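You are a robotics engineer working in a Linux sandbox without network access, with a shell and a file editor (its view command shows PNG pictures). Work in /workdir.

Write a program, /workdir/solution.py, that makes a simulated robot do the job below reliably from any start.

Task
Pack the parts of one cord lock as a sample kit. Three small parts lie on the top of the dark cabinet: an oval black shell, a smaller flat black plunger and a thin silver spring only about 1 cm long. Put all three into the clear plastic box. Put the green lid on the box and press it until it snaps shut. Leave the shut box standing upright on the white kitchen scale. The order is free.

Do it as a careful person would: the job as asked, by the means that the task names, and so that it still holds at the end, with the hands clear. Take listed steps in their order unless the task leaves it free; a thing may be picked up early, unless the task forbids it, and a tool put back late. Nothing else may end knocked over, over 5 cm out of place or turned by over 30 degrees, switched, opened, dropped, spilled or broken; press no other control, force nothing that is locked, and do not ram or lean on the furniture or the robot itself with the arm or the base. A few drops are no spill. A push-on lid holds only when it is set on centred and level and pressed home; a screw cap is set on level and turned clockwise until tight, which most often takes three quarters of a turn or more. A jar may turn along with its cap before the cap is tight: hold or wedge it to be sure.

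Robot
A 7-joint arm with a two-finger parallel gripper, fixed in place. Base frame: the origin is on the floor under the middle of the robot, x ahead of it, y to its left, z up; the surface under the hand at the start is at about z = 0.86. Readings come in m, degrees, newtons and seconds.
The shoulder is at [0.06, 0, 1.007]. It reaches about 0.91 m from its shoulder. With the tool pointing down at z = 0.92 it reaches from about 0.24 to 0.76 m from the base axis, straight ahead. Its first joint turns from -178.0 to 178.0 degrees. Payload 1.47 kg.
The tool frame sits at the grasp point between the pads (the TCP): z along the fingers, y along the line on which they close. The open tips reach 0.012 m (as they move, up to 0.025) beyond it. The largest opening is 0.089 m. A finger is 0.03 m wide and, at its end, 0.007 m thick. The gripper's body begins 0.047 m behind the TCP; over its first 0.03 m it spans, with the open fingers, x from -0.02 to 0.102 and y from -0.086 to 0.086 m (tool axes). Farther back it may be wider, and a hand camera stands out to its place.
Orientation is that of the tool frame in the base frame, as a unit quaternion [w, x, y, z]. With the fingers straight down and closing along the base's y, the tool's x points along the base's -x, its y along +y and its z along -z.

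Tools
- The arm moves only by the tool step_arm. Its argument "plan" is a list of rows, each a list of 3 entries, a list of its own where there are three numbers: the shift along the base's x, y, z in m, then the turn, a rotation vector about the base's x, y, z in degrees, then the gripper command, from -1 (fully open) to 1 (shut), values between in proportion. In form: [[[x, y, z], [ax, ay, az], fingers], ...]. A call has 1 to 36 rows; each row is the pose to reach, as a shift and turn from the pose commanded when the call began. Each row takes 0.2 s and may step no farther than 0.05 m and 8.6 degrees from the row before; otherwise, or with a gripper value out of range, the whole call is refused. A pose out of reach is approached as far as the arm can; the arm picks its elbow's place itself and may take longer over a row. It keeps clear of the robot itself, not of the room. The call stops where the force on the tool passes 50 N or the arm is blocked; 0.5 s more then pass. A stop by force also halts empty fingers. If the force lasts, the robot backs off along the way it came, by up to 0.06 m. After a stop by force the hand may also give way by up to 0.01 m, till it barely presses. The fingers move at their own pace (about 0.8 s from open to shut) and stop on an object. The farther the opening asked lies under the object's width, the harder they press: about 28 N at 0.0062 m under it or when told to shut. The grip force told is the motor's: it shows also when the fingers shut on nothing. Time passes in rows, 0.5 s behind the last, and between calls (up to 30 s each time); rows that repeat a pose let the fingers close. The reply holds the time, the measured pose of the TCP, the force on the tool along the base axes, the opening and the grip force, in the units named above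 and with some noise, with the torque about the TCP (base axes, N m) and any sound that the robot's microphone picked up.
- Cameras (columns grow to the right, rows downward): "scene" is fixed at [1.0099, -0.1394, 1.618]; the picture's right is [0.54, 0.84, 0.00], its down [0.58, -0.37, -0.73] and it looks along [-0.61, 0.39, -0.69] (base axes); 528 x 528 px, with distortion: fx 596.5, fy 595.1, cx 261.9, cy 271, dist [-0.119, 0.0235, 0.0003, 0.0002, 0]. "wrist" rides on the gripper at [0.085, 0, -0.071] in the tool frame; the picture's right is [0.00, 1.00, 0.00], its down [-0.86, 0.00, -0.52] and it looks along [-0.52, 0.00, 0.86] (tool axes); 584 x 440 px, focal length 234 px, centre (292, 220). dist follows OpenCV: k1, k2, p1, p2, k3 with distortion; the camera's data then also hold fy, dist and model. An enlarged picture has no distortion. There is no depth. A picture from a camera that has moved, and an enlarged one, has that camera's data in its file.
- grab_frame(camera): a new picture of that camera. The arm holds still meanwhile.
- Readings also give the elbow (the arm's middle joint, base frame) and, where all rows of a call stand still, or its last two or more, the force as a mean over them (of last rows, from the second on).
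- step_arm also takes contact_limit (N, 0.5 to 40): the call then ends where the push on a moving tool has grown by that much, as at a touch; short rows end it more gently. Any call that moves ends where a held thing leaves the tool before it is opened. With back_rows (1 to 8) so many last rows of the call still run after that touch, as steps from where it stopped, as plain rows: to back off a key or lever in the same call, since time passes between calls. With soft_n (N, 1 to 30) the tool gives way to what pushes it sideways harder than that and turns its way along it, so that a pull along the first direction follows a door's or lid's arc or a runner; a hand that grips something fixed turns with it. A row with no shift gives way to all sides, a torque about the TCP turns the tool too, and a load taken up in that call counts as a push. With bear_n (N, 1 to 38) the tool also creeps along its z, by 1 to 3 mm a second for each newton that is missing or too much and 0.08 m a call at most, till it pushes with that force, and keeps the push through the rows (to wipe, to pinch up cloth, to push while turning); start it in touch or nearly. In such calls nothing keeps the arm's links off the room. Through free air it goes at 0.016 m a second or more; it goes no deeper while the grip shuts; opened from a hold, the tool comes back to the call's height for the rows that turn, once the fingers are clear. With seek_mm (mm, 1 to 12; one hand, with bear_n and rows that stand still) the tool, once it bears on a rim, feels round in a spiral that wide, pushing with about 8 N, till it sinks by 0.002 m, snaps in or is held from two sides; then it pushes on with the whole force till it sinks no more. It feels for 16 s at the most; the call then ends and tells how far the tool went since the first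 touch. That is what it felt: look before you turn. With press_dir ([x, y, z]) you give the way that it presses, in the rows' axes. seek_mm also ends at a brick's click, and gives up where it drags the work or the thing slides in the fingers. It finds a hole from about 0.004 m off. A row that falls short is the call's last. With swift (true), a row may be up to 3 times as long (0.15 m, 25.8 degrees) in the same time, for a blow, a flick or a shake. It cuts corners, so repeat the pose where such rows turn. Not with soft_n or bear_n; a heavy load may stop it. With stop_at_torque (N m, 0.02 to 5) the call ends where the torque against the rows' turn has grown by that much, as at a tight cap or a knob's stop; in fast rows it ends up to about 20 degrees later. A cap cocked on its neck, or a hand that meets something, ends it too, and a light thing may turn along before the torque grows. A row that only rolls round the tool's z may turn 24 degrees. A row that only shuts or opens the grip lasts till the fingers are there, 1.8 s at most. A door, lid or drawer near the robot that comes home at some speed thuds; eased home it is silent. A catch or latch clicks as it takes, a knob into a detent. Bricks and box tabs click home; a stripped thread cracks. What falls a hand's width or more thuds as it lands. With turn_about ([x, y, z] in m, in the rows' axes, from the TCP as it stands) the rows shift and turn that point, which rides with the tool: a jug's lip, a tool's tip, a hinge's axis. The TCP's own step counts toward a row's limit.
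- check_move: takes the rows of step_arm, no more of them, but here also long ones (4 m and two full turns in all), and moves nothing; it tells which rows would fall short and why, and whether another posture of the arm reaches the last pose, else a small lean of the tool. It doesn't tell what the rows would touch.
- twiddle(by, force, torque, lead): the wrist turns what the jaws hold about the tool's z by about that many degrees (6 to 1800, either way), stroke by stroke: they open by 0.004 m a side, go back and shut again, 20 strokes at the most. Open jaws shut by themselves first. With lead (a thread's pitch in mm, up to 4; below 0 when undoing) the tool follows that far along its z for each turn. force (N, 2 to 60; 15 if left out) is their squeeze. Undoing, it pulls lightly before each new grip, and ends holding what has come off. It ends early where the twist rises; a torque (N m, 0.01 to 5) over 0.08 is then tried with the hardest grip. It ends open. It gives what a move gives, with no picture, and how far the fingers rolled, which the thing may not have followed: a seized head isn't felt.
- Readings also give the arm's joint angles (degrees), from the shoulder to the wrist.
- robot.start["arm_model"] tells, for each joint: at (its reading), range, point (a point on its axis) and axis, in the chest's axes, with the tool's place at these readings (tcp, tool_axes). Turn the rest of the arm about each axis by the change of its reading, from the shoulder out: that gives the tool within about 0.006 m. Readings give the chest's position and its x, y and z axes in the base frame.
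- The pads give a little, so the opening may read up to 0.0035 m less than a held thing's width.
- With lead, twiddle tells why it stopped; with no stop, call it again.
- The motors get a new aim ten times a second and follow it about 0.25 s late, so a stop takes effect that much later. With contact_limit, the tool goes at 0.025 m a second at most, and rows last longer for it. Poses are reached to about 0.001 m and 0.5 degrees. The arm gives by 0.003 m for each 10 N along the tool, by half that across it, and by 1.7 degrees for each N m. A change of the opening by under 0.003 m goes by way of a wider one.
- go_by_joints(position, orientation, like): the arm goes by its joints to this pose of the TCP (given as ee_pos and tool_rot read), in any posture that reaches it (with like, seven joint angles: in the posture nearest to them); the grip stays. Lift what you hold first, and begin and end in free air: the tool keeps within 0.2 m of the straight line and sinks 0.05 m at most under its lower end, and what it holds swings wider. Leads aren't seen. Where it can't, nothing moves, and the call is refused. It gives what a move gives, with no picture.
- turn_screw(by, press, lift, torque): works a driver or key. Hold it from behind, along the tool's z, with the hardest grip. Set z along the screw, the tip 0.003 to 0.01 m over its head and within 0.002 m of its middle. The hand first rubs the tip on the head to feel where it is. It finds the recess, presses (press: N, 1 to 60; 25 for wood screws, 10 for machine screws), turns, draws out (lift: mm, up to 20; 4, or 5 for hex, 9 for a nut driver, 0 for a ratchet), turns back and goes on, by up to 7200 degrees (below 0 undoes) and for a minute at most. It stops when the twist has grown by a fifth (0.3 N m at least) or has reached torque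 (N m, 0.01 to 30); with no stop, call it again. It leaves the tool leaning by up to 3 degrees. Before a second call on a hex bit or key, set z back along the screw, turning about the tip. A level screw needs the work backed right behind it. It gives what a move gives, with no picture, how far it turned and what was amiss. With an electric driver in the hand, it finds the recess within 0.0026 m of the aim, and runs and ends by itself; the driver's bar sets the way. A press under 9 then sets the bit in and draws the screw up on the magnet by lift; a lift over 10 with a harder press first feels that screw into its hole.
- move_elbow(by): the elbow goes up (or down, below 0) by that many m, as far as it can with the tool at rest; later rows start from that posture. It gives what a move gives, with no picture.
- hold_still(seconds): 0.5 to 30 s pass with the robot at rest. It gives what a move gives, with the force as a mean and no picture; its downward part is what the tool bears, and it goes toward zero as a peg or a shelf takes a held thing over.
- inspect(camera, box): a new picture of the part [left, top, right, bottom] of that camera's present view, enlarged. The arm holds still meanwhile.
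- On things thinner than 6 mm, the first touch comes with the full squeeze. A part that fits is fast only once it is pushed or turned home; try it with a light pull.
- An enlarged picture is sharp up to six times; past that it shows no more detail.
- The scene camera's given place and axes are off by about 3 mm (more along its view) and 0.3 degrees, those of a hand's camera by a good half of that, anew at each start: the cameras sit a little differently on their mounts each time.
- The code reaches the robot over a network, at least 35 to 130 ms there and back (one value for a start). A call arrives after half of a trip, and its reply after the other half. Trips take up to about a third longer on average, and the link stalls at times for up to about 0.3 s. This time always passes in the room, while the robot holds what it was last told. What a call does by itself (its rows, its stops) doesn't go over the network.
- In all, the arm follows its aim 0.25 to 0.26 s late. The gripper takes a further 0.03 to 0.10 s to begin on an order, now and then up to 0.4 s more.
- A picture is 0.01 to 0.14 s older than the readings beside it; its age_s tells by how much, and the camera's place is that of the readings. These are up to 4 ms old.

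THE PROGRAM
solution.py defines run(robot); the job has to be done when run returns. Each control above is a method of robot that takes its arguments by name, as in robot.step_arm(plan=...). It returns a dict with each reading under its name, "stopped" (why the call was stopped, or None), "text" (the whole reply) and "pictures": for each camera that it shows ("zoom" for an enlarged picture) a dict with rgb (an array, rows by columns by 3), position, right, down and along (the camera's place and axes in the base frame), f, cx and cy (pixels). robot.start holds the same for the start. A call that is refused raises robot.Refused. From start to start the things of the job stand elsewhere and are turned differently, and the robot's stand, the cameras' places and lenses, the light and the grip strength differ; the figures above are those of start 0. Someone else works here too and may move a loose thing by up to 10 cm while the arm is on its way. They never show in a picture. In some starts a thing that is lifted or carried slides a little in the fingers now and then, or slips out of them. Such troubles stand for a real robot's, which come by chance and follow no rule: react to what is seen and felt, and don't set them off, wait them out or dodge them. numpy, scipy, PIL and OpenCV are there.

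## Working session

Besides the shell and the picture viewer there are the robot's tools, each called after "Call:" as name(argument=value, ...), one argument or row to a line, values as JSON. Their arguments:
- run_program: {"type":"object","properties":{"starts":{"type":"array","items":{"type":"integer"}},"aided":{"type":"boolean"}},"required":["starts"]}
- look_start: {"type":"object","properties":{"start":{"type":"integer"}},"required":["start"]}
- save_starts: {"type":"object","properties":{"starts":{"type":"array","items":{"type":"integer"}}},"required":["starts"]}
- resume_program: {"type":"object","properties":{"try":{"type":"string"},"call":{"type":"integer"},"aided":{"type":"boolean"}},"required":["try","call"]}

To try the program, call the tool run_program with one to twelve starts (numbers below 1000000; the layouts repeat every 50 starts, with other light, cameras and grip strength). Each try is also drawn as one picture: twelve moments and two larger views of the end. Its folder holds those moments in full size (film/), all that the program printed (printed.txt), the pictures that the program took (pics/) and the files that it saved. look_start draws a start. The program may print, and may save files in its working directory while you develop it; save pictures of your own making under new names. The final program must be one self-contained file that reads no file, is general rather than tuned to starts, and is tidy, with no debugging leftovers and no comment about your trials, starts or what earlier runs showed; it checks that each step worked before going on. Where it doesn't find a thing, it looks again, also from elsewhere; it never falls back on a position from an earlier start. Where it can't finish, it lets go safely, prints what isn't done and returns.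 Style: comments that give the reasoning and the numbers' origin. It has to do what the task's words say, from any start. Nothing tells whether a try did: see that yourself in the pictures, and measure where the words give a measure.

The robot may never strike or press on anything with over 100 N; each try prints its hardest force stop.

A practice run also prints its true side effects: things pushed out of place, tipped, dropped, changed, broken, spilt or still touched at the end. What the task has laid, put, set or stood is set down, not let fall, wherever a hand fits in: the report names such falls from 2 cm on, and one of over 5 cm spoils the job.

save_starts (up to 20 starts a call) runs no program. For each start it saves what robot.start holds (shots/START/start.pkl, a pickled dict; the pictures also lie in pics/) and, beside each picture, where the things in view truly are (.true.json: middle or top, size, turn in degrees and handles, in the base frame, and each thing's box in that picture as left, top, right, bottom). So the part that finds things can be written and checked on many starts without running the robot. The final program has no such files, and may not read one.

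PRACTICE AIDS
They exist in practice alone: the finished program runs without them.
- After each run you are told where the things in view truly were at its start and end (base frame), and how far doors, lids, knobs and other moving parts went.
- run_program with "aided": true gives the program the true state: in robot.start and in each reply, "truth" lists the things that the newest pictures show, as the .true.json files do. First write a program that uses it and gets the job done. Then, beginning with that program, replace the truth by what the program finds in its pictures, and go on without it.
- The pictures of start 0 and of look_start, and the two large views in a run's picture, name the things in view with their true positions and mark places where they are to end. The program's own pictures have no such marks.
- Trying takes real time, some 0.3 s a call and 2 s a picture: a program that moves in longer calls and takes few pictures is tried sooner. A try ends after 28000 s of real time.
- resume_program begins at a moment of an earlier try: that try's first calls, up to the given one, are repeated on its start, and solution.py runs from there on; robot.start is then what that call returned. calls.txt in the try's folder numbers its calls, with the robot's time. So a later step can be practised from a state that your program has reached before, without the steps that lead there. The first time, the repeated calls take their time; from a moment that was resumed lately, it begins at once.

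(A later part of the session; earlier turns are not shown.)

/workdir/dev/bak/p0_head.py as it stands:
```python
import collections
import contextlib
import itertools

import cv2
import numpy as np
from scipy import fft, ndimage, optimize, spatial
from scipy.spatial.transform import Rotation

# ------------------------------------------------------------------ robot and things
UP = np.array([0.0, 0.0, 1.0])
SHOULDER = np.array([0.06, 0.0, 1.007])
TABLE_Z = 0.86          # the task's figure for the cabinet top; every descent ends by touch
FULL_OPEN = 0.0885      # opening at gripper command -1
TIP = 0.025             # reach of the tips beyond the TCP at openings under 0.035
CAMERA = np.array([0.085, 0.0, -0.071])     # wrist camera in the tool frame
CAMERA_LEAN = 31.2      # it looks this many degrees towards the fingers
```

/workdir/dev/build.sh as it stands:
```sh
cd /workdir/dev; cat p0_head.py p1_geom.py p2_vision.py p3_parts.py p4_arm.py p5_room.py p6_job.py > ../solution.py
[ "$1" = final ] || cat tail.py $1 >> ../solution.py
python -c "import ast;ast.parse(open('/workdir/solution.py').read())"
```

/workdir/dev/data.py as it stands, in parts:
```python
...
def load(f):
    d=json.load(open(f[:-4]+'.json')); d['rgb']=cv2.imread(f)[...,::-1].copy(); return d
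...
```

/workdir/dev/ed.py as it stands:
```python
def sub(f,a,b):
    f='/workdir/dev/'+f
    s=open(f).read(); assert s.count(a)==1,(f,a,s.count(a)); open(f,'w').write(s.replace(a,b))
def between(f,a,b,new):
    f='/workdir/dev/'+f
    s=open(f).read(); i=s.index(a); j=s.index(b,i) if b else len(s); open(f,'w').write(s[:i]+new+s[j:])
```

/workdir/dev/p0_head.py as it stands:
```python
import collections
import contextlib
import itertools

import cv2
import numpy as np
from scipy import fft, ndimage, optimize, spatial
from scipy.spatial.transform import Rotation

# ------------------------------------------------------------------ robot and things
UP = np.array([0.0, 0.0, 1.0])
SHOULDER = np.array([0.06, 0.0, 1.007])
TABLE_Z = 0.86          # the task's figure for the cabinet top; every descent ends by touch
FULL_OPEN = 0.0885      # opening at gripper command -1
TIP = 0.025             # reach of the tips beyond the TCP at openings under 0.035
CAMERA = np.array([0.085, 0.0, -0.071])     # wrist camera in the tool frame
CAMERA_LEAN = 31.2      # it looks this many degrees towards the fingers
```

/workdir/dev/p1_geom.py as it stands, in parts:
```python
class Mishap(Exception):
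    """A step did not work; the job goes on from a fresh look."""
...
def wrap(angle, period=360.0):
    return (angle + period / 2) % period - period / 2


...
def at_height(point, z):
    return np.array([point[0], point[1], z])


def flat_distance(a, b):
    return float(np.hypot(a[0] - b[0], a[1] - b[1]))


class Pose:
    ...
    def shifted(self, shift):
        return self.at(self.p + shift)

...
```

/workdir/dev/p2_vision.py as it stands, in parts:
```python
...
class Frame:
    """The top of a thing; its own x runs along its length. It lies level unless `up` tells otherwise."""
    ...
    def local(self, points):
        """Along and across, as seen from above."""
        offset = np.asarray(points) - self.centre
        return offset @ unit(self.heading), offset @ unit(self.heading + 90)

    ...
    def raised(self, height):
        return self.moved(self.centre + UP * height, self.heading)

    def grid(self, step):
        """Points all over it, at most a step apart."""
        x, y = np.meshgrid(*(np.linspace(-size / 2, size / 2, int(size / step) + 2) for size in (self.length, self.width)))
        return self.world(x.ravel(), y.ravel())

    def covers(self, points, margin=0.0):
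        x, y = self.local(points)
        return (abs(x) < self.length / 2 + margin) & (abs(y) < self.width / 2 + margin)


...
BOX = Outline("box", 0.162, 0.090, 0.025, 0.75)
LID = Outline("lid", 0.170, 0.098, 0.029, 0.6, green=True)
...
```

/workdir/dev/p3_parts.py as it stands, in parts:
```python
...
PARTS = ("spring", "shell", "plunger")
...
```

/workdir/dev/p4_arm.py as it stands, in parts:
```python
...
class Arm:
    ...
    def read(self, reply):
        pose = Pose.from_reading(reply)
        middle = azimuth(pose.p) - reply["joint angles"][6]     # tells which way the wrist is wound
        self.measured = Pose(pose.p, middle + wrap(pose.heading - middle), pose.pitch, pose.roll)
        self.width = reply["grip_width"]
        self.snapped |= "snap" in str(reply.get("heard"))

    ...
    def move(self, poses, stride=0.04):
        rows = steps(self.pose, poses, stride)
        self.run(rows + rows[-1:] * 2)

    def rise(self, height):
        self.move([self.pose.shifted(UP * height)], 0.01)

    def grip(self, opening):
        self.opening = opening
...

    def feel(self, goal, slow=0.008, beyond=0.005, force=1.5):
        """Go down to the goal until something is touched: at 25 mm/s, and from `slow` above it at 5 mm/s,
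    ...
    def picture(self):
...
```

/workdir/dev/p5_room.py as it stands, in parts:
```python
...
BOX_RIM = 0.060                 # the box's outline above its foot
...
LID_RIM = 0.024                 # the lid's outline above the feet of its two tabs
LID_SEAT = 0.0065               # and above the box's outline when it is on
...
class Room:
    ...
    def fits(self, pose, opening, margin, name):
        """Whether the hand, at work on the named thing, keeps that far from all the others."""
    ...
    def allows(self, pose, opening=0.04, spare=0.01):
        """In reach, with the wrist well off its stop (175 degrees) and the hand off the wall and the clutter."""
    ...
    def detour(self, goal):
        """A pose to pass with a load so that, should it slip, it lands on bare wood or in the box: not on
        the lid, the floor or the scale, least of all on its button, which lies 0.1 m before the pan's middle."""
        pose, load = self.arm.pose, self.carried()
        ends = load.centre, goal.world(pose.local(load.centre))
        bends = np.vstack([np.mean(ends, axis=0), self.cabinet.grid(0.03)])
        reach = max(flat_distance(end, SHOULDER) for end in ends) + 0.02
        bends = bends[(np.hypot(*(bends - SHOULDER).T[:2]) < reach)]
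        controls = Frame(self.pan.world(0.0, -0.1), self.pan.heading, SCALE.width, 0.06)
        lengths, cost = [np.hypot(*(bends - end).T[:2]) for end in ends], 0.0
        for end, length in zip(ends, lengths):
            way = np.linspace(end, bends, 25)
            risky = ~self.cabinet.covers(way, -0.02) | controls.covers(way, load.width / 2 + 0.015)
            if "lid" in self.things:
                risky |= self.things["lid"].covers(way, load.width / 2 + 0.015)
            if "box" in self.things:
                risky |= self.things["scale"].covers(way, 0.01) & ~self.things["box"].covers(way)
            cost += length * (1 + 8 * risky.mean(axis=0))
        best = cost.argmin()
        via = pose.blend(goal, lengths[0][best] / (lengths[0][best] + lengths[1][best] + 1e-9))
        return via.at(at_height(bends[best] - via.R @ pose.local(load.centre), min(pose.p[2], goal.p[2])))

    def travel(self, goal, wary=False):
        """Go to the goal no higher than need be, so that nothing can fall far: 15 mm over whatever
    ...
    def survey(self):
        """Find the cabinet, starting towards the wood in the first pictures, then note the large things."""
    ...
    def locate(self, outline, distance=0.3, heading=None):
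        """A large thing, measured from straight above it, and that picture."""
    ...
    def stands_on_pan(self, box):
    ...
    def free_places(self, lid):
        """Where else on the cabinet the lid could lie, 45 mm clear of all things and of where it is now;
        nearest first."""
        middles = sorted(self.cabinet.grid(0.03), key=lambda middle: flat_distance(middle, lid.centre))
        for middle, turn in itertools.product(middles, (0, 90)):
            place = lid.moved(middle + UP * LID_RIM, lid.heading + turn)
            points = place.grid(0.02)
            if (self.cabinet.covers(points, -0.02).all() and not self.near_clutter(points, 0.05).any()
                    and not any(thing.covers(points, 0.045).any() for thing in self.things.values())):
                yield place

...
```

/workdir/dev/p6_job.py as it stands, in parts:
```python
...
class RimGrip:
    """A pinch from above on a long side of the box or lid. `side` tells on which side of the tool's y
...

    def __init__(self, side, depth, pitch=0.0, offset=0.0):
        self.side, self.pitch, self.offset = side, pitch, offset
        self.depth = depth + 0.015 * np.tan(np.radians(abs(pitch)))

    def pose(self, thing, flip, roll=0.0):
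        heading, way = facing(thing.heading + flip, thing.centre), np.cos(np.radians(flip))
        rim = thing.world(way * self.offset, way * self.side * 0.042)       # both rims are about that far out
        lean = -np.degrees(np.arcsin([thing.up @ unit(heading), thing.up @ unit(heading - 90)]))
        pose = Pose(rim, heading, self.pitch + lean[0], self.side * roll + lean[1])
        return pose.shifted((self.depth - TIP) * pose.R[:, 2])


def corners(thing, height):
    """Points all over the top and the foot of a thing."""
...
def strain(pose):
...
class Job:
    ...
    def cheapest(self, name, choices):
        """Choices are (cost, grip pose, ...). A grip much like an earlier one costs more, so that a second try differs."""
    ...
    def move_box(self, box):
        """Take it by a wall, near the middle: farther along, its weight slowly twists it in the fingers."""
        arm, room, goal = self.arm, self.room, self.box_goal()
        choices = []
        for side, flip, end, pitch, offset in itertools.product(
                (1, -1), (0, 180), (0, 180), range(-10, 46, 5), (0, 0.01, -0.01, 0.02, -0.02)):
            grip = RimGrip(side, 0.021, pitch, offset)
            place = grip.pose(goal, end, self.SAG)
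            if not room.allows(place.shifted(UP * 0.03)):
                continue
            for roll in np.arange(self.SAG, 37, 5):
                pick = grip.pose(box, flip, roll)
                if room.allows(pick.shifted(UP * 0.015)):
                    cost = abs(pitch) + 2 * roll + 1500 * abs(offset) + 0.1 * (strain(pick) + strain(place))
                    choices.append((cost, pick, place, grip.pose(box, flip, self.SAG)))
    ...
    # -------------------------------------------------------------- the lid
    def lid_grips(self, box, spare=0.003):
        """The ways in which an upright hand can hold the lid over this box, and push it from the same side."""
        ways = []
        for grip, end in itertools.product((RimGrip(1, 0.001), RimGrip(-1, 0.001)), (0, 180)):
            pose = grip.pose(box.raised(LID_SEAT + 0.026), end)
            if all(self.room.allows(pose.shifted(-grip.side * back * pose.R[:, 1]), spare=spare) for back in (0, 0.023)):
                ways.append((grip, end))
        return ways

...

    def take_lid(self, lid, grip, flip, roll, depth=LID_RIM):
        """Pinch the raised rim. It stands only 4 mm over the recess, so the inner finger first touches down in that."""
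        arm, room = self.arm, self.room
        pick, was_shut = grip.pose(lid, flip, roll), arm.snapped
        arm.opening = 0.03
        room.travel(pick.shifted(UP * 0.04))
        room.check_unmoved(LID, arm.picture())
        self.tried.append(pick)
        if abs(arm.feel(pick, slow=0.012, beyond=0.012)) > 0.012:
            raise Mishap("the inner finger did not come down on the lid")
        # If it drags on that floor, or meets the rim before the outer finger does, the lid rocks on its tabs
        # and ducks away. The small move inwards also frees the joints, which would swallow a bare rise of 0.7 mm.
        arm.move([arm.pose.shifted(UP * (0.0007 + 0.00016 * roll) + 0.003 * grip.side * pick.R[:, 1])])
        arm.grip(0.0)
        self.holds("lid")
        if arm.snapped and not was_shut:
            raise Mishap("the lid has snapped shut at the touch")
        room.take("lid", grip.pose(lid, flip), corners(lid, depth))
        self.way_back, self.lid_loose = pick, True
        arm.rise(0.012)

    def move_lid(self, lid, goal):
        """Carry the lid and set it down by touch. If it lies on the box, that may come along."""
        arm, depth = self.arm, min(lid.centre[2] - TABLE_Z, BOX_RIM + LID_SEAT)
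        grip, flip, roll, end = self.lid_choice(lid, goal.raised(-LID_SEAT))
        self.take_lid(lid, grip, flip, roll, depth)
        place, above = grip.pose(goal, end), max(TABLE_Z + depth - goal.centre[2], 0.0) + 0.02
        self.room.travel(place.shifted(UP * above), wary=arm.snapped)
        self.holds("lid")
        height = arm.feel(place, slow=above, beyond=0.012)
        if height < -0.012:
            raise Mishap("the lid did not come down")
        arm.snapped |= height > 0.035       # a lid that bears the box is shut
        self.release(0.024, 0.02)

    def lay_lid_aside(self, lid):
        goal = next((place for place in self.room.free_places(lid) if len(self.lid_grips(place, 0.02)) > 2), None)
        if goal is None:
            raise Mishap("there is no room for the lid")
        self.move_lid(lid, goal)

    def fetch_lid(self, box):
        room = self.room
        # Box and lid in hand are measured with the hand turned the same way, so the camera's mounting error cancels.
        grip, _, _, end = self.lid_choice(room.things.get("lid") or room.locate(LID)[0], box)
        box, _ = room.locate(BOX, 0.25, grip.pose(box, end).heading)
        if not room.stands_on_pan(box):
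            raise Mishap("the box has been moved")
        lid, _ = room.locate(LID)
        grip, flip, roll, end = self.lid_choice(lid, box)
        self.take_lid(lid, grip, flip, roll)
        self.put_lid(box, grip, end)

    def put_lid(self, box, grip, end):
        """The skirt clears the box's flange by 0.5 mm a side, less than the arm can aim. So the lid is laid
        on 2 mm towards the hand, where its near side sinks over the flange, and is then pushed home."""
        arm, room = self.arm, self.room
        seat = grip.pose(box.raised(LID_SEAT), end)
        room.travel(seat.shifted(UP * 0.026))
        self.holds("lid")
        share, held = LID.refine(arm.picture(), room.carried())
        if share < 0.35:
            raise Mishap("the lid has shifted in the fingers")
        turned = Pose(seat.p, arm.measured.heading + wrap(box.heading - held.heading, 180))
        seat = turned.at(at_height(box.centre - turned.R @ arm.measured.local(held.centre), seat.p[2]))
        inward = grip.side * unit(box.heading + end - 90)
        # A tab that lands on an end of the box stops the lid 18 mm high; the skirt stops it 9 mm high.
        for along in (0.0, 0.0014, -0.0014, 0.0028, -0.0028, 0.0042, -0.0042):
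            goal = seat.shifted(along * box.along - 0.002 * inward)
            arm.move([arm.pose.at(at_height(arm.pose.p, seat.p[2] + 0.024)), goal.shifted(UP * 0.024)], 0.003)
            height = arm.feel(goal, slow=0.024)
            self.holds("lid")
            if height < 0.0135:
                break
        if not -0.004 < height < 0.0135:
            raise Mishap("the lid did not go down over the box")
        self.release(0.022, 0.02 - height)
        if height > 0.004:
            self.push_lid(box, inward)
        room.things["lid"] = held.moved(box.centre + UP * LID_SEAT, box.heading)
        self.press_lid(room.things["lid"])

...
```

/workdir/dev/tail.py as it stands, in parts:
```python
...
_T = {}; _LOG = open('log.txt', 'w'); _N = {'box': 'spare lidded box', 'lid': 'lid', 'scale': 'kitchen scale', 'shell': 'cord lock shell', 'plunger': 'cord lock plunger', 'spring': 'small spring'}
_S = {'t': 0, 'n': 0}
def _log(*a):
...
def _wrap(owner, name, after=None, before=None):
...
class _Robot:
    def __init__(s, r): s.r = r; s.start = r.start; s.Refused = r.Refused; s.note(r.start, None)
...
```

```bash
cd /workdir/dev && cat > x_carry.py <<'EOF'

def _variants(robot):
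    robot = _Robot(robot); job = Job(robot); arm, room = job.arm, job.room
    room.survey()
    def lid():
        arm.picture(); t = _T['lid']
        return Frame(at_height(t['centre'], TABLE_Z + LID_RIM), t['yaw'], LID.length, LID.width)
    def state(tag):
        arm.picture(); t = _T['lid']; _log('   RES', tag, 'w', arm.width, 'in tool', (arm.measured.local(t['centre']) * 1000).round(1), t['tilt'])
    L0, _ = room.locate(LID)
    arm.opening = 0.03
    for k in range(6):
        L = lid()
        if abs(_T['lid']['tilt']) > 2: break
        pick = min((RimGrip(s, 0.001).pose(L, f) for s in (1, -1) for f in (0, 180)), key=lambda p: strain(p) + 1000 * (not room.allows(p.shifted(UP * 0.06))))
        side = np.sign((L.centre - pick.p) @ pick.R[:, 1])
        room.travel(pick.shifted(UP * 0.03))
        arm.feel(pick, slow=0.012, beyond=0.012)
        arm.move([arm.pose.shifted(UP * 0.0007 + 0.003 * side * pick.R[:, 1])], 0.01)
        arm.grip(0.0)
        _log('CARRY', k)
        try:
            z = arm.pose; arm.rise(0.012)
            home = z.shifted(at_height(L0.centre - L.centre, 0))
            a = L0.along * 0.03
            arm.move([home.shifted(UP * 0.05 + a * s) for s in (1, -1) * 8], 0.02); state('carried')
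            arm.move([home.shifted(UP * 0.015)], 0.02)
            arm.feel(home, slow=0.01)
        except Mishap: pass
        arm.grip(0.03); arm.rise(0.06)
run = _variants
EOF
bash build.sh x_carry.py
```

```text
(no output)
```

Call:
run_program(
  starts=[0,1,2,3,4,5,6,7],
  aided=true,
)

```text
start 0: the program ran to its end; ended at 164 s after 75 calls; force stops 0; side effects: none; picture: runs/043_start0/film.png
truly, at the start (base frame, m): cord lock shell middle [0.32, 0.202, 0.863], turned 152.0 degrees; spare lidded box middle [0.639, 0.226, 0.89], turned 142.0 degrees; cord lock plunger middle [0.424, 0.358, 0.862], turned 102.0 degrees; kitchen scale pan top [0.478, 0.523, 0.878], turned -45.0 degrees; lid middle [0.479, 0.086, 0.878], turned 45.0 degrees
truly, at the end (base frame, m): cord lock shell middle [0.32, 0.202, 0.863], turned 152.0 degrees; spare lidded box middle [0.639, 0.226, 0.89], turned 142.0 degrees; cord lock plunger middle [0.424, 0.358, 0.862], turned 102.0 degrees; small spring middle [0.355, 0.161, 0.861], turned 93.0 degrees; kitchen scale pan top [0.478, 0.523, 0.878], turned -45.0 degrees; lid middle [0.48, 0.085, 0.878], turned 48.0 degrees; middle cabinet drawer middle [0.497, 0.186, 0.735], slid to 0.0 (shut 0.0, open 0.32); kitchen scale tare button middle [0.443, 0.411, 0.879], slid to -0.0 (shut 0.0, open 0.002); right cabinet drawer middle [0.705, -0.022, 0.735], slid to 0.0 (shut 0.0, open 0.32); kitchen scale middle [0.465, 0.51, 0.869], turned -45.0 degrees
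truly, parts that move: kitchen scale tare button slides from 0 (shut) to 2 (open) mm: -0 at the start, -0 to -0 on the way, -0 at the end; middle cabinet drawer slides from 0 (shut) to 320 (open) mm: 0 at the start, 0 to 0 on the way, 0 at the end; right cabinet drawer slides from 0 (shut) to 320 (open) mm: 0 at the start, 0 to 0 on the way, 0 at the end

start 1: the program ran to its end; ended at 199 s after 87 calls; force stops 0; side effects: none; picture: runs/043_start1/film.png
truly, at the start (base frame, m): cord lock shell middle [0.538, 0.202, 0.863], turned 9.0 degrees; spare lidded box middle [0.664, 0.385, 0.89], turned 32.0 degrees; cord lock plunger middle [0.524, 0.283, 0.862], turned -142.0 degrees; kitchen scale pan top [0.387, 0.508, 0.878], turned 0.0 degrees; kitchen scale tare button middle [0.442, 0.404, 0.879], slid to -0.0 (shut 0.0, open 0.002); kitchen scale middle [0.387, 0.49, 0.869], turned 0.0 degrees
truly, at the end (base frame, m): cord lock shell middle [0.538, 0.202, 0.863], turned 9.0 degrees; spare lidded box middle [0.664, 0.385, 0.89], turned 32.0 degrees; cord lock plunger middle [0.524, 0.283, 0.862], turned -142.0 degrees; kitchen scale pan top [0.387, 0.508, 0.878], turned 0.0 degrees; lid middle [0.702, 0.203, 0.878], turned 90.0 degrees; middle cabinet drawer middle [0.67, 0.283, 0.735], slid to 0.0 (shut 0.0, open 0.32); kitchen scale tare button middle [0.442, 0.404, 0.879], slid to -0.0 (shut 0.0, open 0.002); right cabinet drawer middle [0.964, 0.283, 0.735], slid to 0.0 (shut 0.0, open 0.32); kitchen scale middle [0.387, 0.49, 0.869], turned 0.0 degrees
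truly, parts that move: kitchen scale tare button slides from 0 (shut) to 2 (open) mm: -0 at the start, -0 to -0 on the way, -0 at the end; middle cabinet drawer slides from 0 (shut) to 320 (open) mm: 0 at the start, 0 to 0 on the way, 0 at the end; left cabinet drawer slides from 0 (shut) to 320 (open) mm: 0 at the start, 0 to 0 on the way, 0 at the end; right cabinet drawer slides from 0 (shut) to 320 (open) mm: 0 at the start, 0 to 0 on the way, 0 at the end

start 2: the program ran to its end; ended at 41 s after 19 calls; force stops 0; side effects: none; picture: runs/043_start2/film.png
truly, at the start (base frame, m): cord lock shell middle [0.509, -0.535, 0.863], turned -139.0 degrees; spare lidded box middle [0.505, -0.7, 0.89], turned 53.0 degrees; cord lock plunger middle [0.328, -0.303, 0.862], turned -61.0 degrees; kitchen scale pan top [0.608, -0.346, 0.878], turned -90.0 degrees
truly, at the end (base frame, m): cord lock shell middle [0.509, -0.535, 0.863], turned -139.0 degrees; spare lidded box middle [0.505, -0.7, 0.89], turned 53.0 degrees; cord lock plunger middle [0.328, -0.303, 0.862], turned -61.0 degrees; small spring middle [0.342, -0.439, 0.861], turned 135.0 degrees; kitchen scale pan top [0.608, -0.346, 0.878], turned -90.0 degrees; lid middle [0.276, -0.675, 0.873], turned 3.0 degrees; middle cabinet drawer middle [0.382, -0.62, 0.735], slid to 0.0 (shut 0.0, open 0.32); kitchen scale tare button middle [0.504, -0.401, 0.879], slid to -0.0 (shut 0.0, open 0.002); left cabinet drawer middle [0.382, -0.326, 0.735], slid to 0.0 (shut 0.0, open 0.32); right cabinet drawer middle [0.382, -0.914, 0.735], slid to 0.0 (shut 0.0, open 0.32); kitchen scale middle [0.59, -0.346, 0.869], turned -90.0 degrees; mug middle [0.418, -1.026, 0.907], turned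 0.0 degrees
truly, parts that move: kitchen scale tare button slides from 0 (shut) to 2 (open) mm: -0 at the start, -0 to -0 on the way, -0 at the end; middle cabinet drawer slides from 0 (shut) to 320 (open) mm: 0 at the start, 0 to 0 on the way, 0 at the end; left cabinet drawer slides from 0 (shut) to 320 (open) mm: 0 at the start, 0 to 0 on the way, 0 at the end; right cabinet drawer slides from 0 (shut) to 320 (open) mm: 0 at the start, 0 to 0 on the way, 0 at the end

start 3: the program ran to its end; ended at 199 s after 87 calls; force stops 0; side effects: none; picture: runs/043_start3/film.png
truly, at the start (base frame, m): cord lock shell middle [0.428, 0.394, 0.863], turned 27.0 degrees; spare lidded box middle [0.633, 0.252, 0.89], turned 107.0 degrees; cord lock plunger middle [0.54, 0.348, 0.862], turned -131.0 degrees; kitchen scale pan top [0.439, 0.562, 0.878], turned -45.0 degrees; lid middle [0.441, 0.125, 0.878], turned 45.0 degrees; mug middle [0.786, -0.053, 0.907], turned 45.0 degrees; middle cabinet drawer middle [0.497, 0.186, 0.735], slid to 0.0 (shut 0.0, open 0.32)
truly, at the end (base frame, m): cord lock shell middle [0.428, 0.394, 0.863], turned 27.0 degrees; spare lidded box middle [0.633, 0.252, 0.89], turned 107.0 degrees; cord lock plunger middle [0.54, 0.348, 0.862], turned -131.0 degrees; kitchen scale pan top [0.439, 0.562, 0.878], turned -45.0 degrees; lid middle [0.444, 0.123, 0.878], turned 45.0 degrees; kitchen scale tare button middle [0.405, 0.45, 0.879], slid to -0.0 (shut 0.0, open 0.002); kitchen scale middle [0.427, 0.549, 0.869], turned -45.0 degrees; mug middle [0.786, -0.053, 0.907], turned 45.0 degrees
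truly, parts that move: middle cabinet drawer slides from 0 (shut) to 320 (open) mm: 0 at the start, 0 to 0 on the way, 0 at the end; kitchen scale tare button slides from 0 (shut) to 2 (open) mm: -0 at the start, -0 to -0 on the way, -0 at the end; left cabinet drawer slides from 0 (shut) to 320 (open) mm: 0 at the start, 0 to 0 on the way, 0 at the end; right cabinet drawer slides from 0 (shut) to 320 (open) mm: 0 at the start, 0 to 0 on the way, 0 at the end

start 4: the program ran to its end; ended at 129 s after 55 calls; force stops 0; side effects: none; picture: runs/043_start4/film.png
truly, at the start (base frame, m): cord lock shell middle [0.765, 0.264, 0.863], turned 152.0 degrees; spare lidded box middle [0.573, 0.622, 0.89], turned 51.0 degrees; cord lock plunger middle [0.475, 0.275, 0.862], turned -81.0 degrees; kitchen scale pan top [0.371, 0.558, 0.878], turned 0.0 degrees; kitchen scale middle [0.371, 0.54, 0.869], turned 0.0 degrees; kitchen scale tare button middle [0.426, 0.454, 0.879], slid to -0.0 (shut 0.0, open 0.002)
truly, at the end (base frame, m): cord lock shell middle [0.765, 0.264, 0.863], turned 152.0 degrees; spare lidded box middle [0.573, 0.622, 0.89], turned 51.0 degrees; cord lock plunger middle [0.475, 0.275, 0.862], turned -81.0 degrees; kitchen scale pan top [0.371, 0.558, 0.878], turned 0.0 degrees; lid middle [0.653, 0.241, 0.873], turned 93.0 degrees; middle cabinet drawer middle [0.67, 0.332, 0.735], slid to 0.0 (shut 0.0, open 0.32); left cabinet drawer middle [0.376, 0.332, 0.735], slid to 0.0 (shut 0.0, open 0.32); kitchen scale middle [0.371, 0.54, 0.869], turned 0.0 degrees; right cabinet drawer middle [0.964, 0.332, 0.735], slid to 0.0 (shut 0.0, open 0.32); mug middle [1.051, 0.368, 0.907], turned 90.0 degrees
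truly, parts that move: kitchen scale tare button slides from 0 (shut) to 2 (open) mm: -0 at the start, -0 to -0 on the way, -0 at the end; middle cabinet drawer slides from 0 (shut) to 320 (open) mm: 0 at the start, 0 to 0 on the way, 0 at the end; left cabinet drawer slides from 0 (shut) to 320 (open) mm: 0 at the start, 0 to 0 on the way, 0 at the end; right cabinet drawer slides from 0 (shut) to 320 (open) mm: 0 at the start, 0 to 0 on the way, 0 at the end

start 5: the program ran to its end; ended at 190 s after 80 calls; force stops 0; side effects: none; picture: runs/043_start5/film.png
truly, at the start (base frame, m): cord lock shell middle [0.108, 0.481, 0.863], turned -97.0 degrees; spare lidded box middle [0.626, 0.412, 0.89], turned -61.0 degrees; cord lock plunger middle [0.261, 0.527, 0.862], turned -73.0 degrees; kitchen scale pan top [0.322, 0.679, 0.878], turned -45.0 degrees; lid middle [0.323, 0.242, 0.878], turned 45.0 degrees
truly, at the end (base frame, m): cord lock shell middle [0.108, 0.481, 0.863], turned -97.0 degrees; spare lidded box middle [0.626, 0.412, 0.89], turned -61.0 degrees; cord lock plunger middle [0.261, 0.527, 0.862], turned -73.0 degrees; kitchen scale pan top [0.322, 0.679, 0.878], turned -45.0 degrees; lid middle [0.327, 0.241, 0.878], turned 46.0 degrees; middle cabinet drawer middle [0.355, 0.327, 0.735], slid to 0.0 (shut 0.0, open 0.32); kitchen scale tare button middle [0.287, 0.567, 0.879], slid to -0.0 (shut 0.0, open 0.002); left cabinet drawer middle [0.148, 0.535, 0.735], slid to 0.0 (shut 0.0, open 0.32); right cabinet drawer middle [0.563, 0.119, 0.735], slid to 0.0 (shut 0.0, open 0.32); kitchen scale middle [0.309, 0.667, 0.869], turned -45.0 degrees; mug middle [0.668, 0.064, 0.907], turned 45.0 degrees
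truly, parts that move: kitchen scale tare button slides from 0 (shut) to 2 (open) mm: -0 at the start, -0 to -0 on the way, -0 at the end; middle cabinet drawer slides from 0 (shut) to 320 (open) mm: 0 at the start, 0 to 0 on the way, 0 at the end; left cabinet drawer slides from 0 (shut) to 320 (open) mm: 0 at the start, 0 to 0 on the way, 0 at the end; right cabinet drawer slides from 0 (shut) to 320 (open) mm: 0 at the start, 0 to 0 on the way, 0 at the end

start 6: the program ran to its end; ended at 199 s after 87 calls; force stops 0; side effects: none; picture: runs/043_start6/film.png
truly, at the start (base frame, m): cord lock shell middle [0.367, 0.399, 0.863], turned -102.0 degrees; spare lidded box middle [0.541, 0.496, 0.89], turned 115.0 degrees; cord lock plunger middle [0.255, 0.394, 0.862], turned -83.0 degrees; kitchen scale pan top [0.277, 0.558, 0.878], turned 0.0 degrees; kitchen scale middle [0.277, 0.54, 0.869], turned 0.0 degrees; kitchen scale tare button middle [0.332, 0.454, 0.879], slid to -0.0 (shut 0.0, open 0.002)
truly, at the end (base frame, m): cord lock shell middle [0.367, 0.399, 0.863], turned -102.0 degrees; spare lidded box middle [0.541, 0.496, 0.89], turned 115.0 degrees; cord lock plunger middle [0.255, 0.394, 0.862], turned -83.0 degrees; small spring middle [0.465, 0.297, 0.861], turned 106.0 degrees; kitchen scale pan top [0.277, 0.558, 0.878], turned 0.0 degrees; lid middle [0.592, 0.253, 0.878], turned 90.0 degrees; middle cabinet drawer middle [0.67, 0.333, 0.735], slid to 0.0 (shut 0.0, open 0.32); kitchen scale tare button middle [0.332, 0.454, 0.879], slid to -0.0 (shut 0.0, open 0.002); kitchen scale middle [0.277, 0.54, 0.869], turned 0.0 degrees
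truly, parts that move: kitchen scale tare button slides from 0 (shut) to 2 (open) mm: -0 at the start, -0 to -0 on the way, -0 at the end; middle cabinet drawer slides from 0 (shut) to 320 (open) mm: 0 at the start, 0 to 0 on the way, 0 at the end; left cabinet drawer slides from 0 (shut) to 320 (open) mm: 0 at the start, 0 to 0 on the way, 0 at the end

start 7: the program ran to its end; ended at 207 s after 87 calls; force stops 0; side effects: none; picture: runs/043_start7/film.png
truly, at the start (base frame, m): cord lock shell middle [0.346, 0.122, 0.863], turned -53.0 degrees; spare lidded box middle [0.695, -0.122, 0.89], turned 72.0 degrees; cord lock plunger middle [0.438, 0.073, 0.862], turned -126.0 degrees; kitchen scale pan top [0.658, 0.207, 0.878], turned -90.0 degrees; lid middle [0.35, -0.103, 0.878], turned 0.0 degrees; flask cup middle [0.68, -0.43, 1.092], turned 0.0 degrees; kitchen scale tare button middle [0.554, 0.152, 0.879], slid to -0.0 (shut 0.0, open 0.002); vacuum flask middle [0.68, -0.43, 0.986], turned 0.0 degrees; middle cabinet drawer middle [0.432, -0.07, 0.735], slid to 0.0 (shut 0.0, open 0.32); mug middle [0.468, -0.473, 0.907], turned 0.0 degrees
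truly, at the end (base frame, m): cord lock shell middle [0.346, 0.122, 0.863], turned -53.0 degrees; spare lidded box middle [0.695, -0.122, 0.89], turned 72.0 degrees; cord lock plunger middle [0.438, 0.073, 0.862], turned -126.0 degrees; kitchen scale pan top [0.658, 0.207, 0.878], turned -90.0 degrees; lid middle [0.353, -0.106, 0.878], turned 0.0 degrees; middle cabinet drawer middle [0.432, -0.07, 0.735], slid to 0.0 (shut 0.0, open 0.32); kitchen scale tare button middle [0.554, 0.152, 0.879], slid to -0.0 (shut 0.0, open 0.002); left cabinet drawer middle [0.432, 0.224, 0.735], slid to 0.0 (shut 0.0, open 0.32); right cabinet drawer middle [0.432, -0.364, 0.735], slid to 0.0 (shut 0.0, open 0.32); kitchen scale middle [0.64, 0.207, 0.869], turned -90.0 degrees; mug middle [0.468, -0.473, 0.907], turned 0.0 degrees
truly, parts that move: kitchen scale tare button slides from 0 (shut) to 2 (open) mm: -0 at the start, -0 to -0 on the way, -0 at the end; middle cabinet drawer slides from 0 (shut) to 320 (open) mm: 0 at the start, 0 to 0 on the way, 0 at the end; left cabinet drawer slides from 0 (shut) to 320 (open) mm: 0 at the start, 0 to 0 on the way, 0 at the end; right cabinet drawer slides from 0 (shut) to 320 (open) mm: 0 at the start, 0 to 0 on the way, 0 at the end
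```

```bash
cd /workdir && for d in runs/043_start*; do echo "$(basename $d): $(grep "CARRY\|RES\|STOP" $d/log.txt | sed 's/.*CARRY /C/; s/.*RES.*\] \([0-9]*\)$/ok/; s/.*STOP stopped in row \([0-9]*\).*/LOST@\1/' | tr '\n' ' ')"; done; cd dev; python - <<'EOF'
from PIL import Image
a=Image.open('/workdir/runs/043_start2/film.png'); b=Image.open('/workdir/runs/043_start4/film.png')
im=Image.new('RGB',(1280,800)); im.paste(a.crop((0,600,1280,1000)),(0,0)); im.paste(b.crop((0,600,1280,1000)),(0,400)); im.save('m.png')
EOF
```

```text
043_start0: C0 LOST@18 C1 ok C2 ok C3 LOST@7 C4 ok C5 LOST@31 
043_start1: C0 ok C1 ok C2 ok C3 ok C4 ok C5 ok 
043_start2: C0 LOST@20 
043_start3: C0 ok C1 ok C2 ok C3 ok C4 ok C5 ok 
043_start4: C0 ok C1 ok C2 LOST@36 C3 LOST@13 
043_start5: C0 ok C1 LOST@23 C2 ok C3 LOST@13 C4 ok C5 ok 
043_start6: C0 ok C1 ok C2 ok C3 ok C4 ok C5 ok 
043_start7: C0 ok C1 ok C2 ok C3 ok C4 ok C5 ok 
```

View /workdir/dev/m.png

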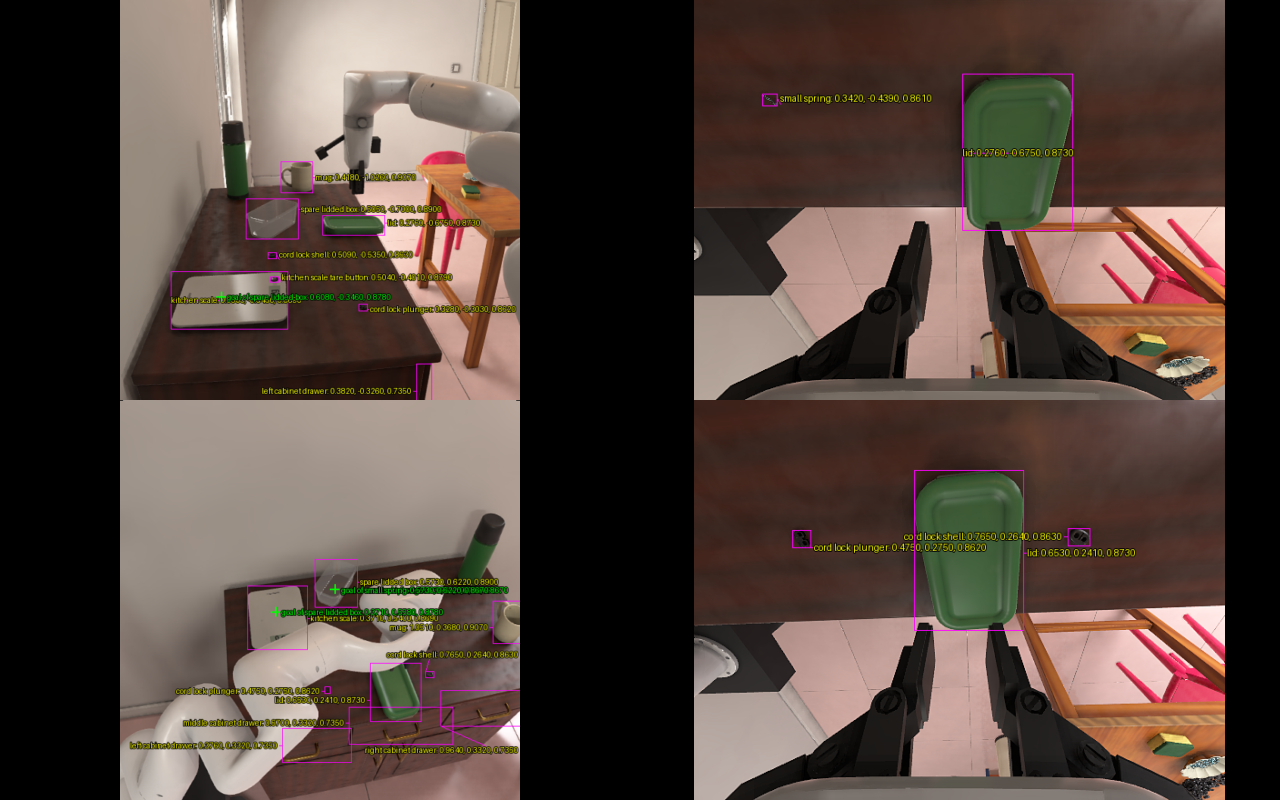

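```bash
cd /workdir/dev && cat > x_slide.py <<'EOF'

def _variants(robot):
    robot = _Robot(robot); job = Job(robot); arm, room = job.arm, job.room
    room.survey()
    box, _ = room.locate(BOX)
    def state(tag):
        arm.picture(); t = _T['spare lidded box']; _log('   RES', tag, 'w', arm.width, 'in tool', (arm.measured.local(t['centre']) * 1000).round(1), t['tilt'], round(wrap(t['yaw'] - arm.measured.heading, 180), 1), t['foot_top_z'])
    arm.opening = 0.035
    for k in range(2):
        box, _ = room.locate(BOX)
        pick = min((RimGrip(s, 0.021).pose(box, f, 6) for s in (1, -1) for f in (0, 180)), key=lambda p: strain(p) + 1000 * (not room.allows(p.shifted(UP * 0.06))))
        arm.opening = 0.035
        room.travel(pick.shifted(UP * 0.05)); arm.move([pick], 0.01); arm.grip(0.0)
        _log('CARRY', k)
        try:
            arm.rise(0.05); state('lifted')
            for j in range(18):
                arm.move([pick.shifted(UP * 0.05 + box.along * 0.015 * s) for s in (1, -1) * 4], 0.02); state('carried')
            arm.feel(pick, slow=0.04, force=4)
        except Mishap: pass
        arm.grip(0.03); arm.rise(0.06)
run = _variants
EOF
bash build.sh x_slide.py
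```

```text
(no output)
```

Call:
run_program(
  starts=[0,5],
  aided=true,
)

```text
start 0: the program ran to its end; ended at 93 s after 47 calls; force stops 0; side effects: none; picture: runs/044_start0/film.png
truly, at the start (base frame, m): cord lock shell middle [0.32, 0.202, 0.863], turned 152.0 degrees; spare lidded box middle [0.639, 0.226, 0.89], turned 142.0 degrees; cord lock plunger middle [0.424, 0.358, 0.862], turned 102.0 degrees; kitchen scale pan top [0.478, 0.523, 0.878], turned -45.0 degrees; lid middle [0.479, 0.086, 0.878], turned 45.0 degrees
truly, at the end (base frame, m): cord lock shell middle [0.32, 0.202, 0.863], turned 152.0 degrees; spare lidded box middle [0.63, 0.209, 0.89], turned 152.0 degrees; cord lock plunger middle [0.424, 0.358, 0.862], turned 102.0 degrees; kitchen scale pan top [0.478, 0.523, 0.878], turned -45.0 degrees; lid middle [0.479, 0.086, 0.878], turned 45.0 degrees; kitchen scale tare button middle [0.443, 0.411, 0.879], slid to -0.0 (shut 0.0, open 0.002); flask cup middle [0.926, 0.106, 1.092], turned 45.0 degrees; kitchen scale middle [0.465, 0.51, 0.869], turned -45.0 degrees
truly, parts that move: kitchen scale tare button slides from 0 (shut) to 2 (open) mm: -0 at the start, -0 to -0 on the way, -0 at the end

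start 5: the program ran to its end; ended at 89 s after 41 calls; force stops 0; side effects: none; picture: runs/044_start5/film.png
truly, at the start (base frame, m): cord lock shell middle [0.108, 0.481, 0.863], turned -97.0 degrees; spare lidded box middle [0.626, 0.412, 0.89], turned -61.0 degrees; cord lock plunger middle [0.261, 0.527, 0.862], turned -73.0 degrees; kitchen scale pan top [0.322, 0.679, 0.878], turned -45.0 degrees; lid middle [0.323, 0.242, 0.878], turned 45.0 degrees
truly, at the end (base frame, m): cord lock shell middle [0.108, 0.481, 0.863], turned -97.0 degrees; spare lidded box middle [0.601, 0.431, 0.89], turned -54.0 degrees; cord lock plunger middle [0.261, 0.527, 0.862], turned -73.0 degrees; kitchen scale pan top [0.322, 0.679, 0.878], turned -45.0 degrees; vacuum flask middle [0.785, 0.247, 0.986], turned 45.0 degrees; flask cup middle [0.785, 0.247, 1.092], turned 45.0 degrees; lid middle [0.323, 0.242, 0.878], turned 45.0 degrees; kitchen scale tare button middle [0.287, 0.567, 0.879], slid to -0.0 (shut 0.0, open 0.002); middle cabinet drawer middle [0.355, 0.327, 0.735], slid to 0.0 (shut 0.0, open 0.32); mug middle [0.668, 0.064, 0.907], turned 45.0 degrees; kitchen scale middle [0.309, 0.667, 0.869], turned -45.0 degrees; right cabinet drawer middle [0.563, 0.119, 0.735], slid to 0.0 (shut 0.0, open 0.32)
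truly, parts that move: kitchen scale tare button slides from 0 (shut) to 2 (open) mm: -0 at the start, -0 to -0 on the way, -0 at the end; middle cabinet drawer slides from 0 (shut) to 320 (open) mm: 0 at the start, 0 to 0 on the way, 0 at the end; right cabinet drawer slides from 0 (shut) to 320 (open) mm: 0 at the start, 0 to 0 on the way, 0 at the end
```

```bash
cd /workdir && grep -h "CARRY\|RES\|STOP" runs/044_start*/log.txt | cut -c1-110
```

```text
[ 14  29.1] CARRY 0
[ 16  31.0]    RES lifted w 0.0083 in tool [  0.7 -28.9  56.9] 16 -0.3 [0.879, 0.961]
[ 18  35.0]    RES carried w 0.0083 in tool [  0.9 -29.3  57.2] 15 -0.3 [0.88, 0.963]
[ 20  39.3]    RES carried w 0.0083 in tool [  0.9 -28.9  57.2] 15 -0.3 [0.879, 0.962]
[ 22  43.5]    RES carried w 0.0083 in tool [  1.1 -29.2  57. ] 15 -0.3 [0.878, 0.96]
[ 24  47.8]    RES carried w 0.0083 in tool [  0.6 -28.8  56.3] 15 -0.3 [0.88, 0.962]
[ 26  52.0]    RES carried w 0.0083 in tool [  0.6 -29.3  57.2] 15 -0.3 [0.88, 0.961]
[ 27  54.0]   STOP stopped in row 7: the held thing left the tool; the commanded pose is now the measured one
[ 34  68.1] CARRY 1
[ 36  70.0]    RES lifted w 0.0074 in tool [  1.8 -38.5  38.7] 0 0.4 [0.91, 0.971]
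[ 38  74.1]    RES carried w 0.0074 in tool [  2.4 -38.6  38.4] 1 0.4 [0.909, 0.97]
[ 40  78.3]    RES carried w 0.0074 in tool [  2.1 -38.7  38.8] 1 0.4 [0.908, 0.97]
[ 42  82.5]    RES carried w 0.0074 in tool [  1.7 -38.6  38.6] 1 0.4 [0.91, 0.972]
[ 44  86.7]    RES carried w 0.0074 in tool [  1.8 -37.8  38.8] 1 0.4 [0.908, 0.97]
[ 45  89.1]   STOP stopped in row 9: the held thing left the tool; the commanded pose is now the measured one
[ 14  31.0] CARRY 0
[ 16  33.1]    RES lifted w 0.0071 in tool [-0.8 38.6 37.5] 0 0.1 [0.91, 0.971]
[ 18  37.3]    RES carried w 0.0071 in tool [-0.9 38.5 37.7] 0 0.1 [0.91, 0.971]
[ 20  41.6]    RES carried w 0.0071 in tool [-0.6 38.2 38.7] 1 0.1 [0.909, 0.97]
[ 22  46.0]    RES carried w 0.0071 in tool [-0.6 38.  38. ] 1 0.1 [0.909, 0.97]
[ 24  50.4]    RES carried w 0.0071 in tool [-0.7 37.9 38.4] 1 0.1 [0.909, 0.971]
[ 26  54.8]    RES carried w 0.0071 in tool [-0.5 38.6 38.5] 1 0.1 [0.909, 0.971]
[ 27  59.3]   STOP stopped in row 18: the held thing left the tool; the commanded pose is now the measured one
[ 34  75.4] CARRY 1
[ 36  77.5]    RES lifted w 0.0074 in tool [ 0.  37.9 38.6] 0 -0.2 [0.909, 0.971]
[ 38  81.6]    RES carried w 0.0074 in tool [-0.4 38.6 38.3] 1 -0.2 [0.909, 0.97]
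[ 39  85.4]   STOP stopped in row 16: the held thing left the tool; the commanded pose is now the measured one
```

```bash
cd /workdir && for d in runs/029_start* runs/032_start*; do awk -v n=$(basename $d) '/PUT_LID/{on=1; s=s" |"} /PUSH_LID|PRESS_LID|MISHAP/{on=0} on&&/feel/{for(i=1;i<=NF;i++) if($i=="feel") s=s" "$(i+1)} END{if(s) printf "%s%s; ", substr(n,10), s}' $d/log.txt; done; echo; cat dev/ed.py; sed -n 1,60p dev/data.py
```

```text
10 | 8.1; 11 | 8.6; 13 | 8.6; 14 | 9.3; 16 | 8.7; 2 |; 7 | 9.0; 12 | 8.5; 17 | 8.3; 18 | 8.5; 2 | 8.2; 21 | 18.1 18.2 8.5; 22 | 8.3; 4 | 8.1; 5 | 14.0 |; 
def sub(f,a,b):
    f='/workdir/dev/'+f
    s=open(f).read(); assert s.count(a)==1,(f,a,s.count(a)); open(f,'w').write(s.replace(a,b))
def between(f,a,b,new):
    f='/workdir/dev/'+f
    s=open(f).read(); i=s.index(a); j=s.index(b,i) if b else len(s); open(f,'w').write(s[:i]+new+s[j:])
import json,glob,cv2,numpy as np,os
def load(f):
    d=json.load(open(f[:-4]+'.json')); d['rgb']=cv2.imread(f)[...,::-1].copy(); return d
def pics(run,kind): return [load(f) for f in sorted(glob.glob(f'/workdir/runs/{run}/pics/*_{kind}.png'))]
def src(*names):
    return ''.join(open(f'/workdir/dev/{n}.py').read() for n in names)
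def sheet(ims,cols,out='/workdir/dev/m.png',maxw=1800):
    H=max(i.shape[0] for i in ims);W=max(i.shape[1] for i in ims);o=[]
    for i in ims:
        if i.ndim==2: i=np.dstack([i]*3)
        c=np.zeros((H+2,W+2,3),np.uint8); c[:i.shape[0],:i.shape[1]]=np.clip(i,0,255); o.append(c)
    while len(o)%cols: o.append(o[0]*0)
    s=np.vstack([np.hstack(o[r:r+cols]) for r in range(0,len(o),cols)])
    if s.shape[1]>maxw: f=maxw/s.shape[1]; s=cv2.resize(s,None,fx=f,fy=f,interpolation=cv2.INTER_AREA)
    cv2.imwrite(out,s[...,::-1])
def logpics(run):
    """picture files in the order of the calls that took them, with the wrapper's call number"""
    calls=[l.split() for l in open(f'/workdir/runs/{run}/calls.txt')]
    ns=[int(c[0]) for c in calls if c[-1] in('inspect','grab_frame')]
    fs=[f for f in sorted(glob.glob(f'/workdir/runs/{run}/pics/*.png'),key=lambda f:int(os.path.basename(f).split('_')[0])) if not os.path.basename(f).startswith('000')]
    return dict(zip(ns,fs))
```

```bash
cd /workdir/dev && python - <<'EOF'
from ed import *
sub('p6_job.py','''    def __init__(self, side, depth, pitch=0.0, offset=0.0):
        self.side, self.pitch, self.offset = side, pitch, offset
        self.depth = depth + 0.015 * np.tan(np.radians(abs(pitch)))
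''','''    def __init__(self, side, depth, pitch=0.0, offset=0.0):
        self.side, self.depth, self.pitch, self.offset = side, depth, pitch, offset

    @staticmethod
    def for_box(side, pitch, offset):
        """Even the upper corner of the 30 mm wide tips goes 21 mm down the wall."""
        return RimGrip(side, 0.021 + 0.015 * np.tan(np.radians(abs(pitch))), pitch, offset)

    @staticmethod
    def for_lid(side, pitch=0.0, offset=0.0):
        """The lower corner of the tips stands in the lid's recess, 1 mm below its outline."""
        return RimGrip(side, 0.001 - 0.015 * np.tan(np.radians(abs(pitch))), pitch, offset)
''')
sub('p6_job.py','grip = RimGrip(side, 0.021, pitch, offset)','grip = RimGrip.for_box(side, pitch, offset)')
between('p6_job.py','    def lid_grips(','    def take_lid(','''    def lid_grips(self, box, spare=0.003, grips=(RimGrip.for_lid(1), RimGrip.for_lid(-1))):
        """The ways in which the hand can hold the lid over this box, and push it from the same side."""
        ways = []
        for grip, end in itertools.product(grips, (0, 180)):
            pose = grip.pose(box.raised(LID_SEAT + 0.026), end)
            if all(self.room.allows(pose.shifted(-grip.side * back * pose.R[:, 1]), spare=spare) for back in (0, 0.023)):
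                ways.append((grip, end))
        return ways

    def lid_choices(self, lid, box, ways):
        choices = []
        for (grip, end), flip, roll in itertools.product(ways, (0, 180), range(0, 26, 5)):
            pick = grip.pose(lid, flip, roll)
            if self.room.allows(pick.shifted(UP * 0.02), spare=0.005):
                tight = not self.room.fits(pick, 0.03, 0.005, "lid")
                cost = (100 * tight + 4 * roll + 4 * abs(grip.pitch) + 1500 * abs(grip.offset)
                        + 0.2 * (strain(pick) + strain(grip.pose(box, end))))
                choices.append((cost, pick, grip, flip, roll, end))
        return choices

''')
between('p6_job.py','    def move_lid(','        place, above','''    def move_lid(self, lid, goal):
        """Carry the lid and set it down by touch. If it lies on the box, that may come along.
        No fine aim is needed here, so the hand may also pitch and take it off the middle."""
        arm, depth = self.arm, min(lid.centre[2] - TABLE_Z, BOX_RIM + LID_SEAT)
        grips = itertools.starmap(RimGrip.for_lid, itertools.product((1, -1), (0, 12, -12, 24, -24), (0, 0.03, -0.03)))
        ways = self.lid_grips(goal.raised(-LID_SEAT), grips=grips)
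        _, grip, flip, roll, end = self.cheapest("lid", self.lid_choices(lid, goal, ways))
        self.take_lid(lid, grip, flip, roll, depth)
''')
between('p6_job.py','    def lay_lid_aside(','        if goal is None','''    def lay_lid_aside(self, lid):
        goal = next((place for place in self.room.free_places(lid) if len(self.lid_grips(place, 0.02)) > 2), None)
''')
between('p6_job.py','    def fetch_lid(','    def put_lid(','''    def fetch_lid(self, box):
        room = self.room
        lid = room.things.get("lid") or room.locate(LID)[0]
        choices = self.lid_choices(lid, box, self.lid_grips(box))
        if choices:
            # Box and lid in hand are measured with the hand turned the same way, so the camera's mounting error cancels.
            _, grip, _, _, end = self.cheapest("lid", choices)
            box, _ = room.locate(BOX, 0.25, grip.pose(box, end).heading)
            if not room.stands_on_pan(box):
                raise Mishap("the box has been moved")
        lid, _ = room.locate(LID)
        choices = self.lid_choices(lid, box, self.lid_grips(box))
        if not choices:
            self.lay_lid_aside(lid)
            return
        _, grip, flip, roll, end = self.cheapest("lid", choices)
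        self.take_lid(lid, grip, flip, roll)
        self.put_lid(box, grip, end)

''')
sub('p5_room.py','risky = ~self.cabinet.covers(way, -0.02) | controls','risky = ~self.cabinet.covers(way, -0.04 - load.length / 2.5) | controls')
sub('p5_room.py','''not on
        the lid, the floor or the scale, least of all on its button, which lies 0.1 m before the pan's middle."""''','''not near
        the edges or the wall, nor on the lid or the scale, whose button lies 0.1 m before the pan's middle."""''')
sub('p5_room.py','''        """Where else on the cabinet the lid could lie, 45 mm clear of all things and of where it is now;
        nearest first."""
        middles = sorted(self.cabinet.grid(0.03), key=lambda middle: flat_distance(middle, lid.centre))
''','''        """Where else on the cabinet the lid could lie, 45 mm clear of all things and of where it is now.
        Places near it and far from both the wall and the front edge come first."""
        middles = sorted(self.cabinet.grid(0.03), key=lambda middle: (
            flat_distance(middle, lid.centre) + 2 * max(abs(self.cabinet.local(middle)[1]) - 0.08, 0.0)))
''')
EOF
cat > x_drop.py <<'EOF'

# ---- dev: inject drops
import random
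_D = dict(at=None, goal=None)
def _before_travel(room, goal, **k):
    _D['at'] = None
    name = room.held and room.held[0]
    if name and DROPS.get(name, 0) > 0 and not _S.get('letting'):
        d = flat_distance(room.arm.pose.p, goal.p)
        lo, hi = RANGE[name]
        _D.update(at=random.uniform(min(lo, d), min(hi, d)), goal=goal.p, room=room, name=name)
_wrap(Room, 'travel', lambda *a, **k: _D.update(at=None), _before_travel)
_wrap(Job, 'let_go', lambda *a: _S.update(letting=False), lambda *a: _S.update(letting=True))
_getattr = _Robot.__getattr__
def _ga(s, n):
    f = _getattr(s, n)
    if n != 'step_arm': return f
    def g(plan, **k):
        if _D['at'] is not None:
            arm = _D['room'].arm
            ds = [flat_distance(arm.pose.p + np.array(r[0]), _D['goal']) for r in plan]
            hit = [i for i, d in enumerate(ds) if d <= _D['at']]
            if hit:
                i = hit[0]; op = 1 - 2 * (arm.width + 0.012) / FULL_OPEN
                plan = [[r[0], r[1], op if j >= i - 1 else r[2]] for j, r in enumerate(plan[:i + 2])]
                k.pop('contact_limit', None)
                o = f(plan=plan, **k); o['stopped'] = 'stopped in row 0: the held thing left the tool; injected'
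                _log('INJECT', _D['name'], f"{_D['at']:.3f} before goal, z {o['ee_pos'][2]}")
                DROPS[_D['name']] -= 1; _D['at'] = None
                o2 = _getattr(s, 'grab_frame')(camera='scene'); o2 = _getattr(s, 'grab_frame')(camera='wrist')
                t = _T.get(_N[_D['name']], {})
                if 'centre' in t: _log('LANDED', _D['name'], t['centre'], 'yaw', t.get('yaw'), 'tilt', t.get('tilt'), 'from pan', (np.array(_D['room'].pan.local(np.array(t['centre']))) * 1000).round())
                return o
        return f(plan=plan, **k)
    return g
_Robot.__getattr__ = _ga
EOF
cat > x_droplid.py <<'EOF'
DROPS = {'lid': 2}; RANGE = {'lid': (0.02, 0.2)}
Job.contents = lambda j, b: set(PARTS)
EOF
cat > build.sh <<'EOF'
cd /workdir/dev; cat p0_head.py p1_geom.py p2_vision.py p3_parts.py p4_arm.py p5_room.py p6_job.py > ../solution.py
[ "$1" = final ] || cat tail.py "$@" >> ../solution.py
python -c "import ast;ast.parse(open('/workdir/solution.py').read())"
EOF
bash build.sh x_drop.py x_droplid.py
```

```text
(no output)
```

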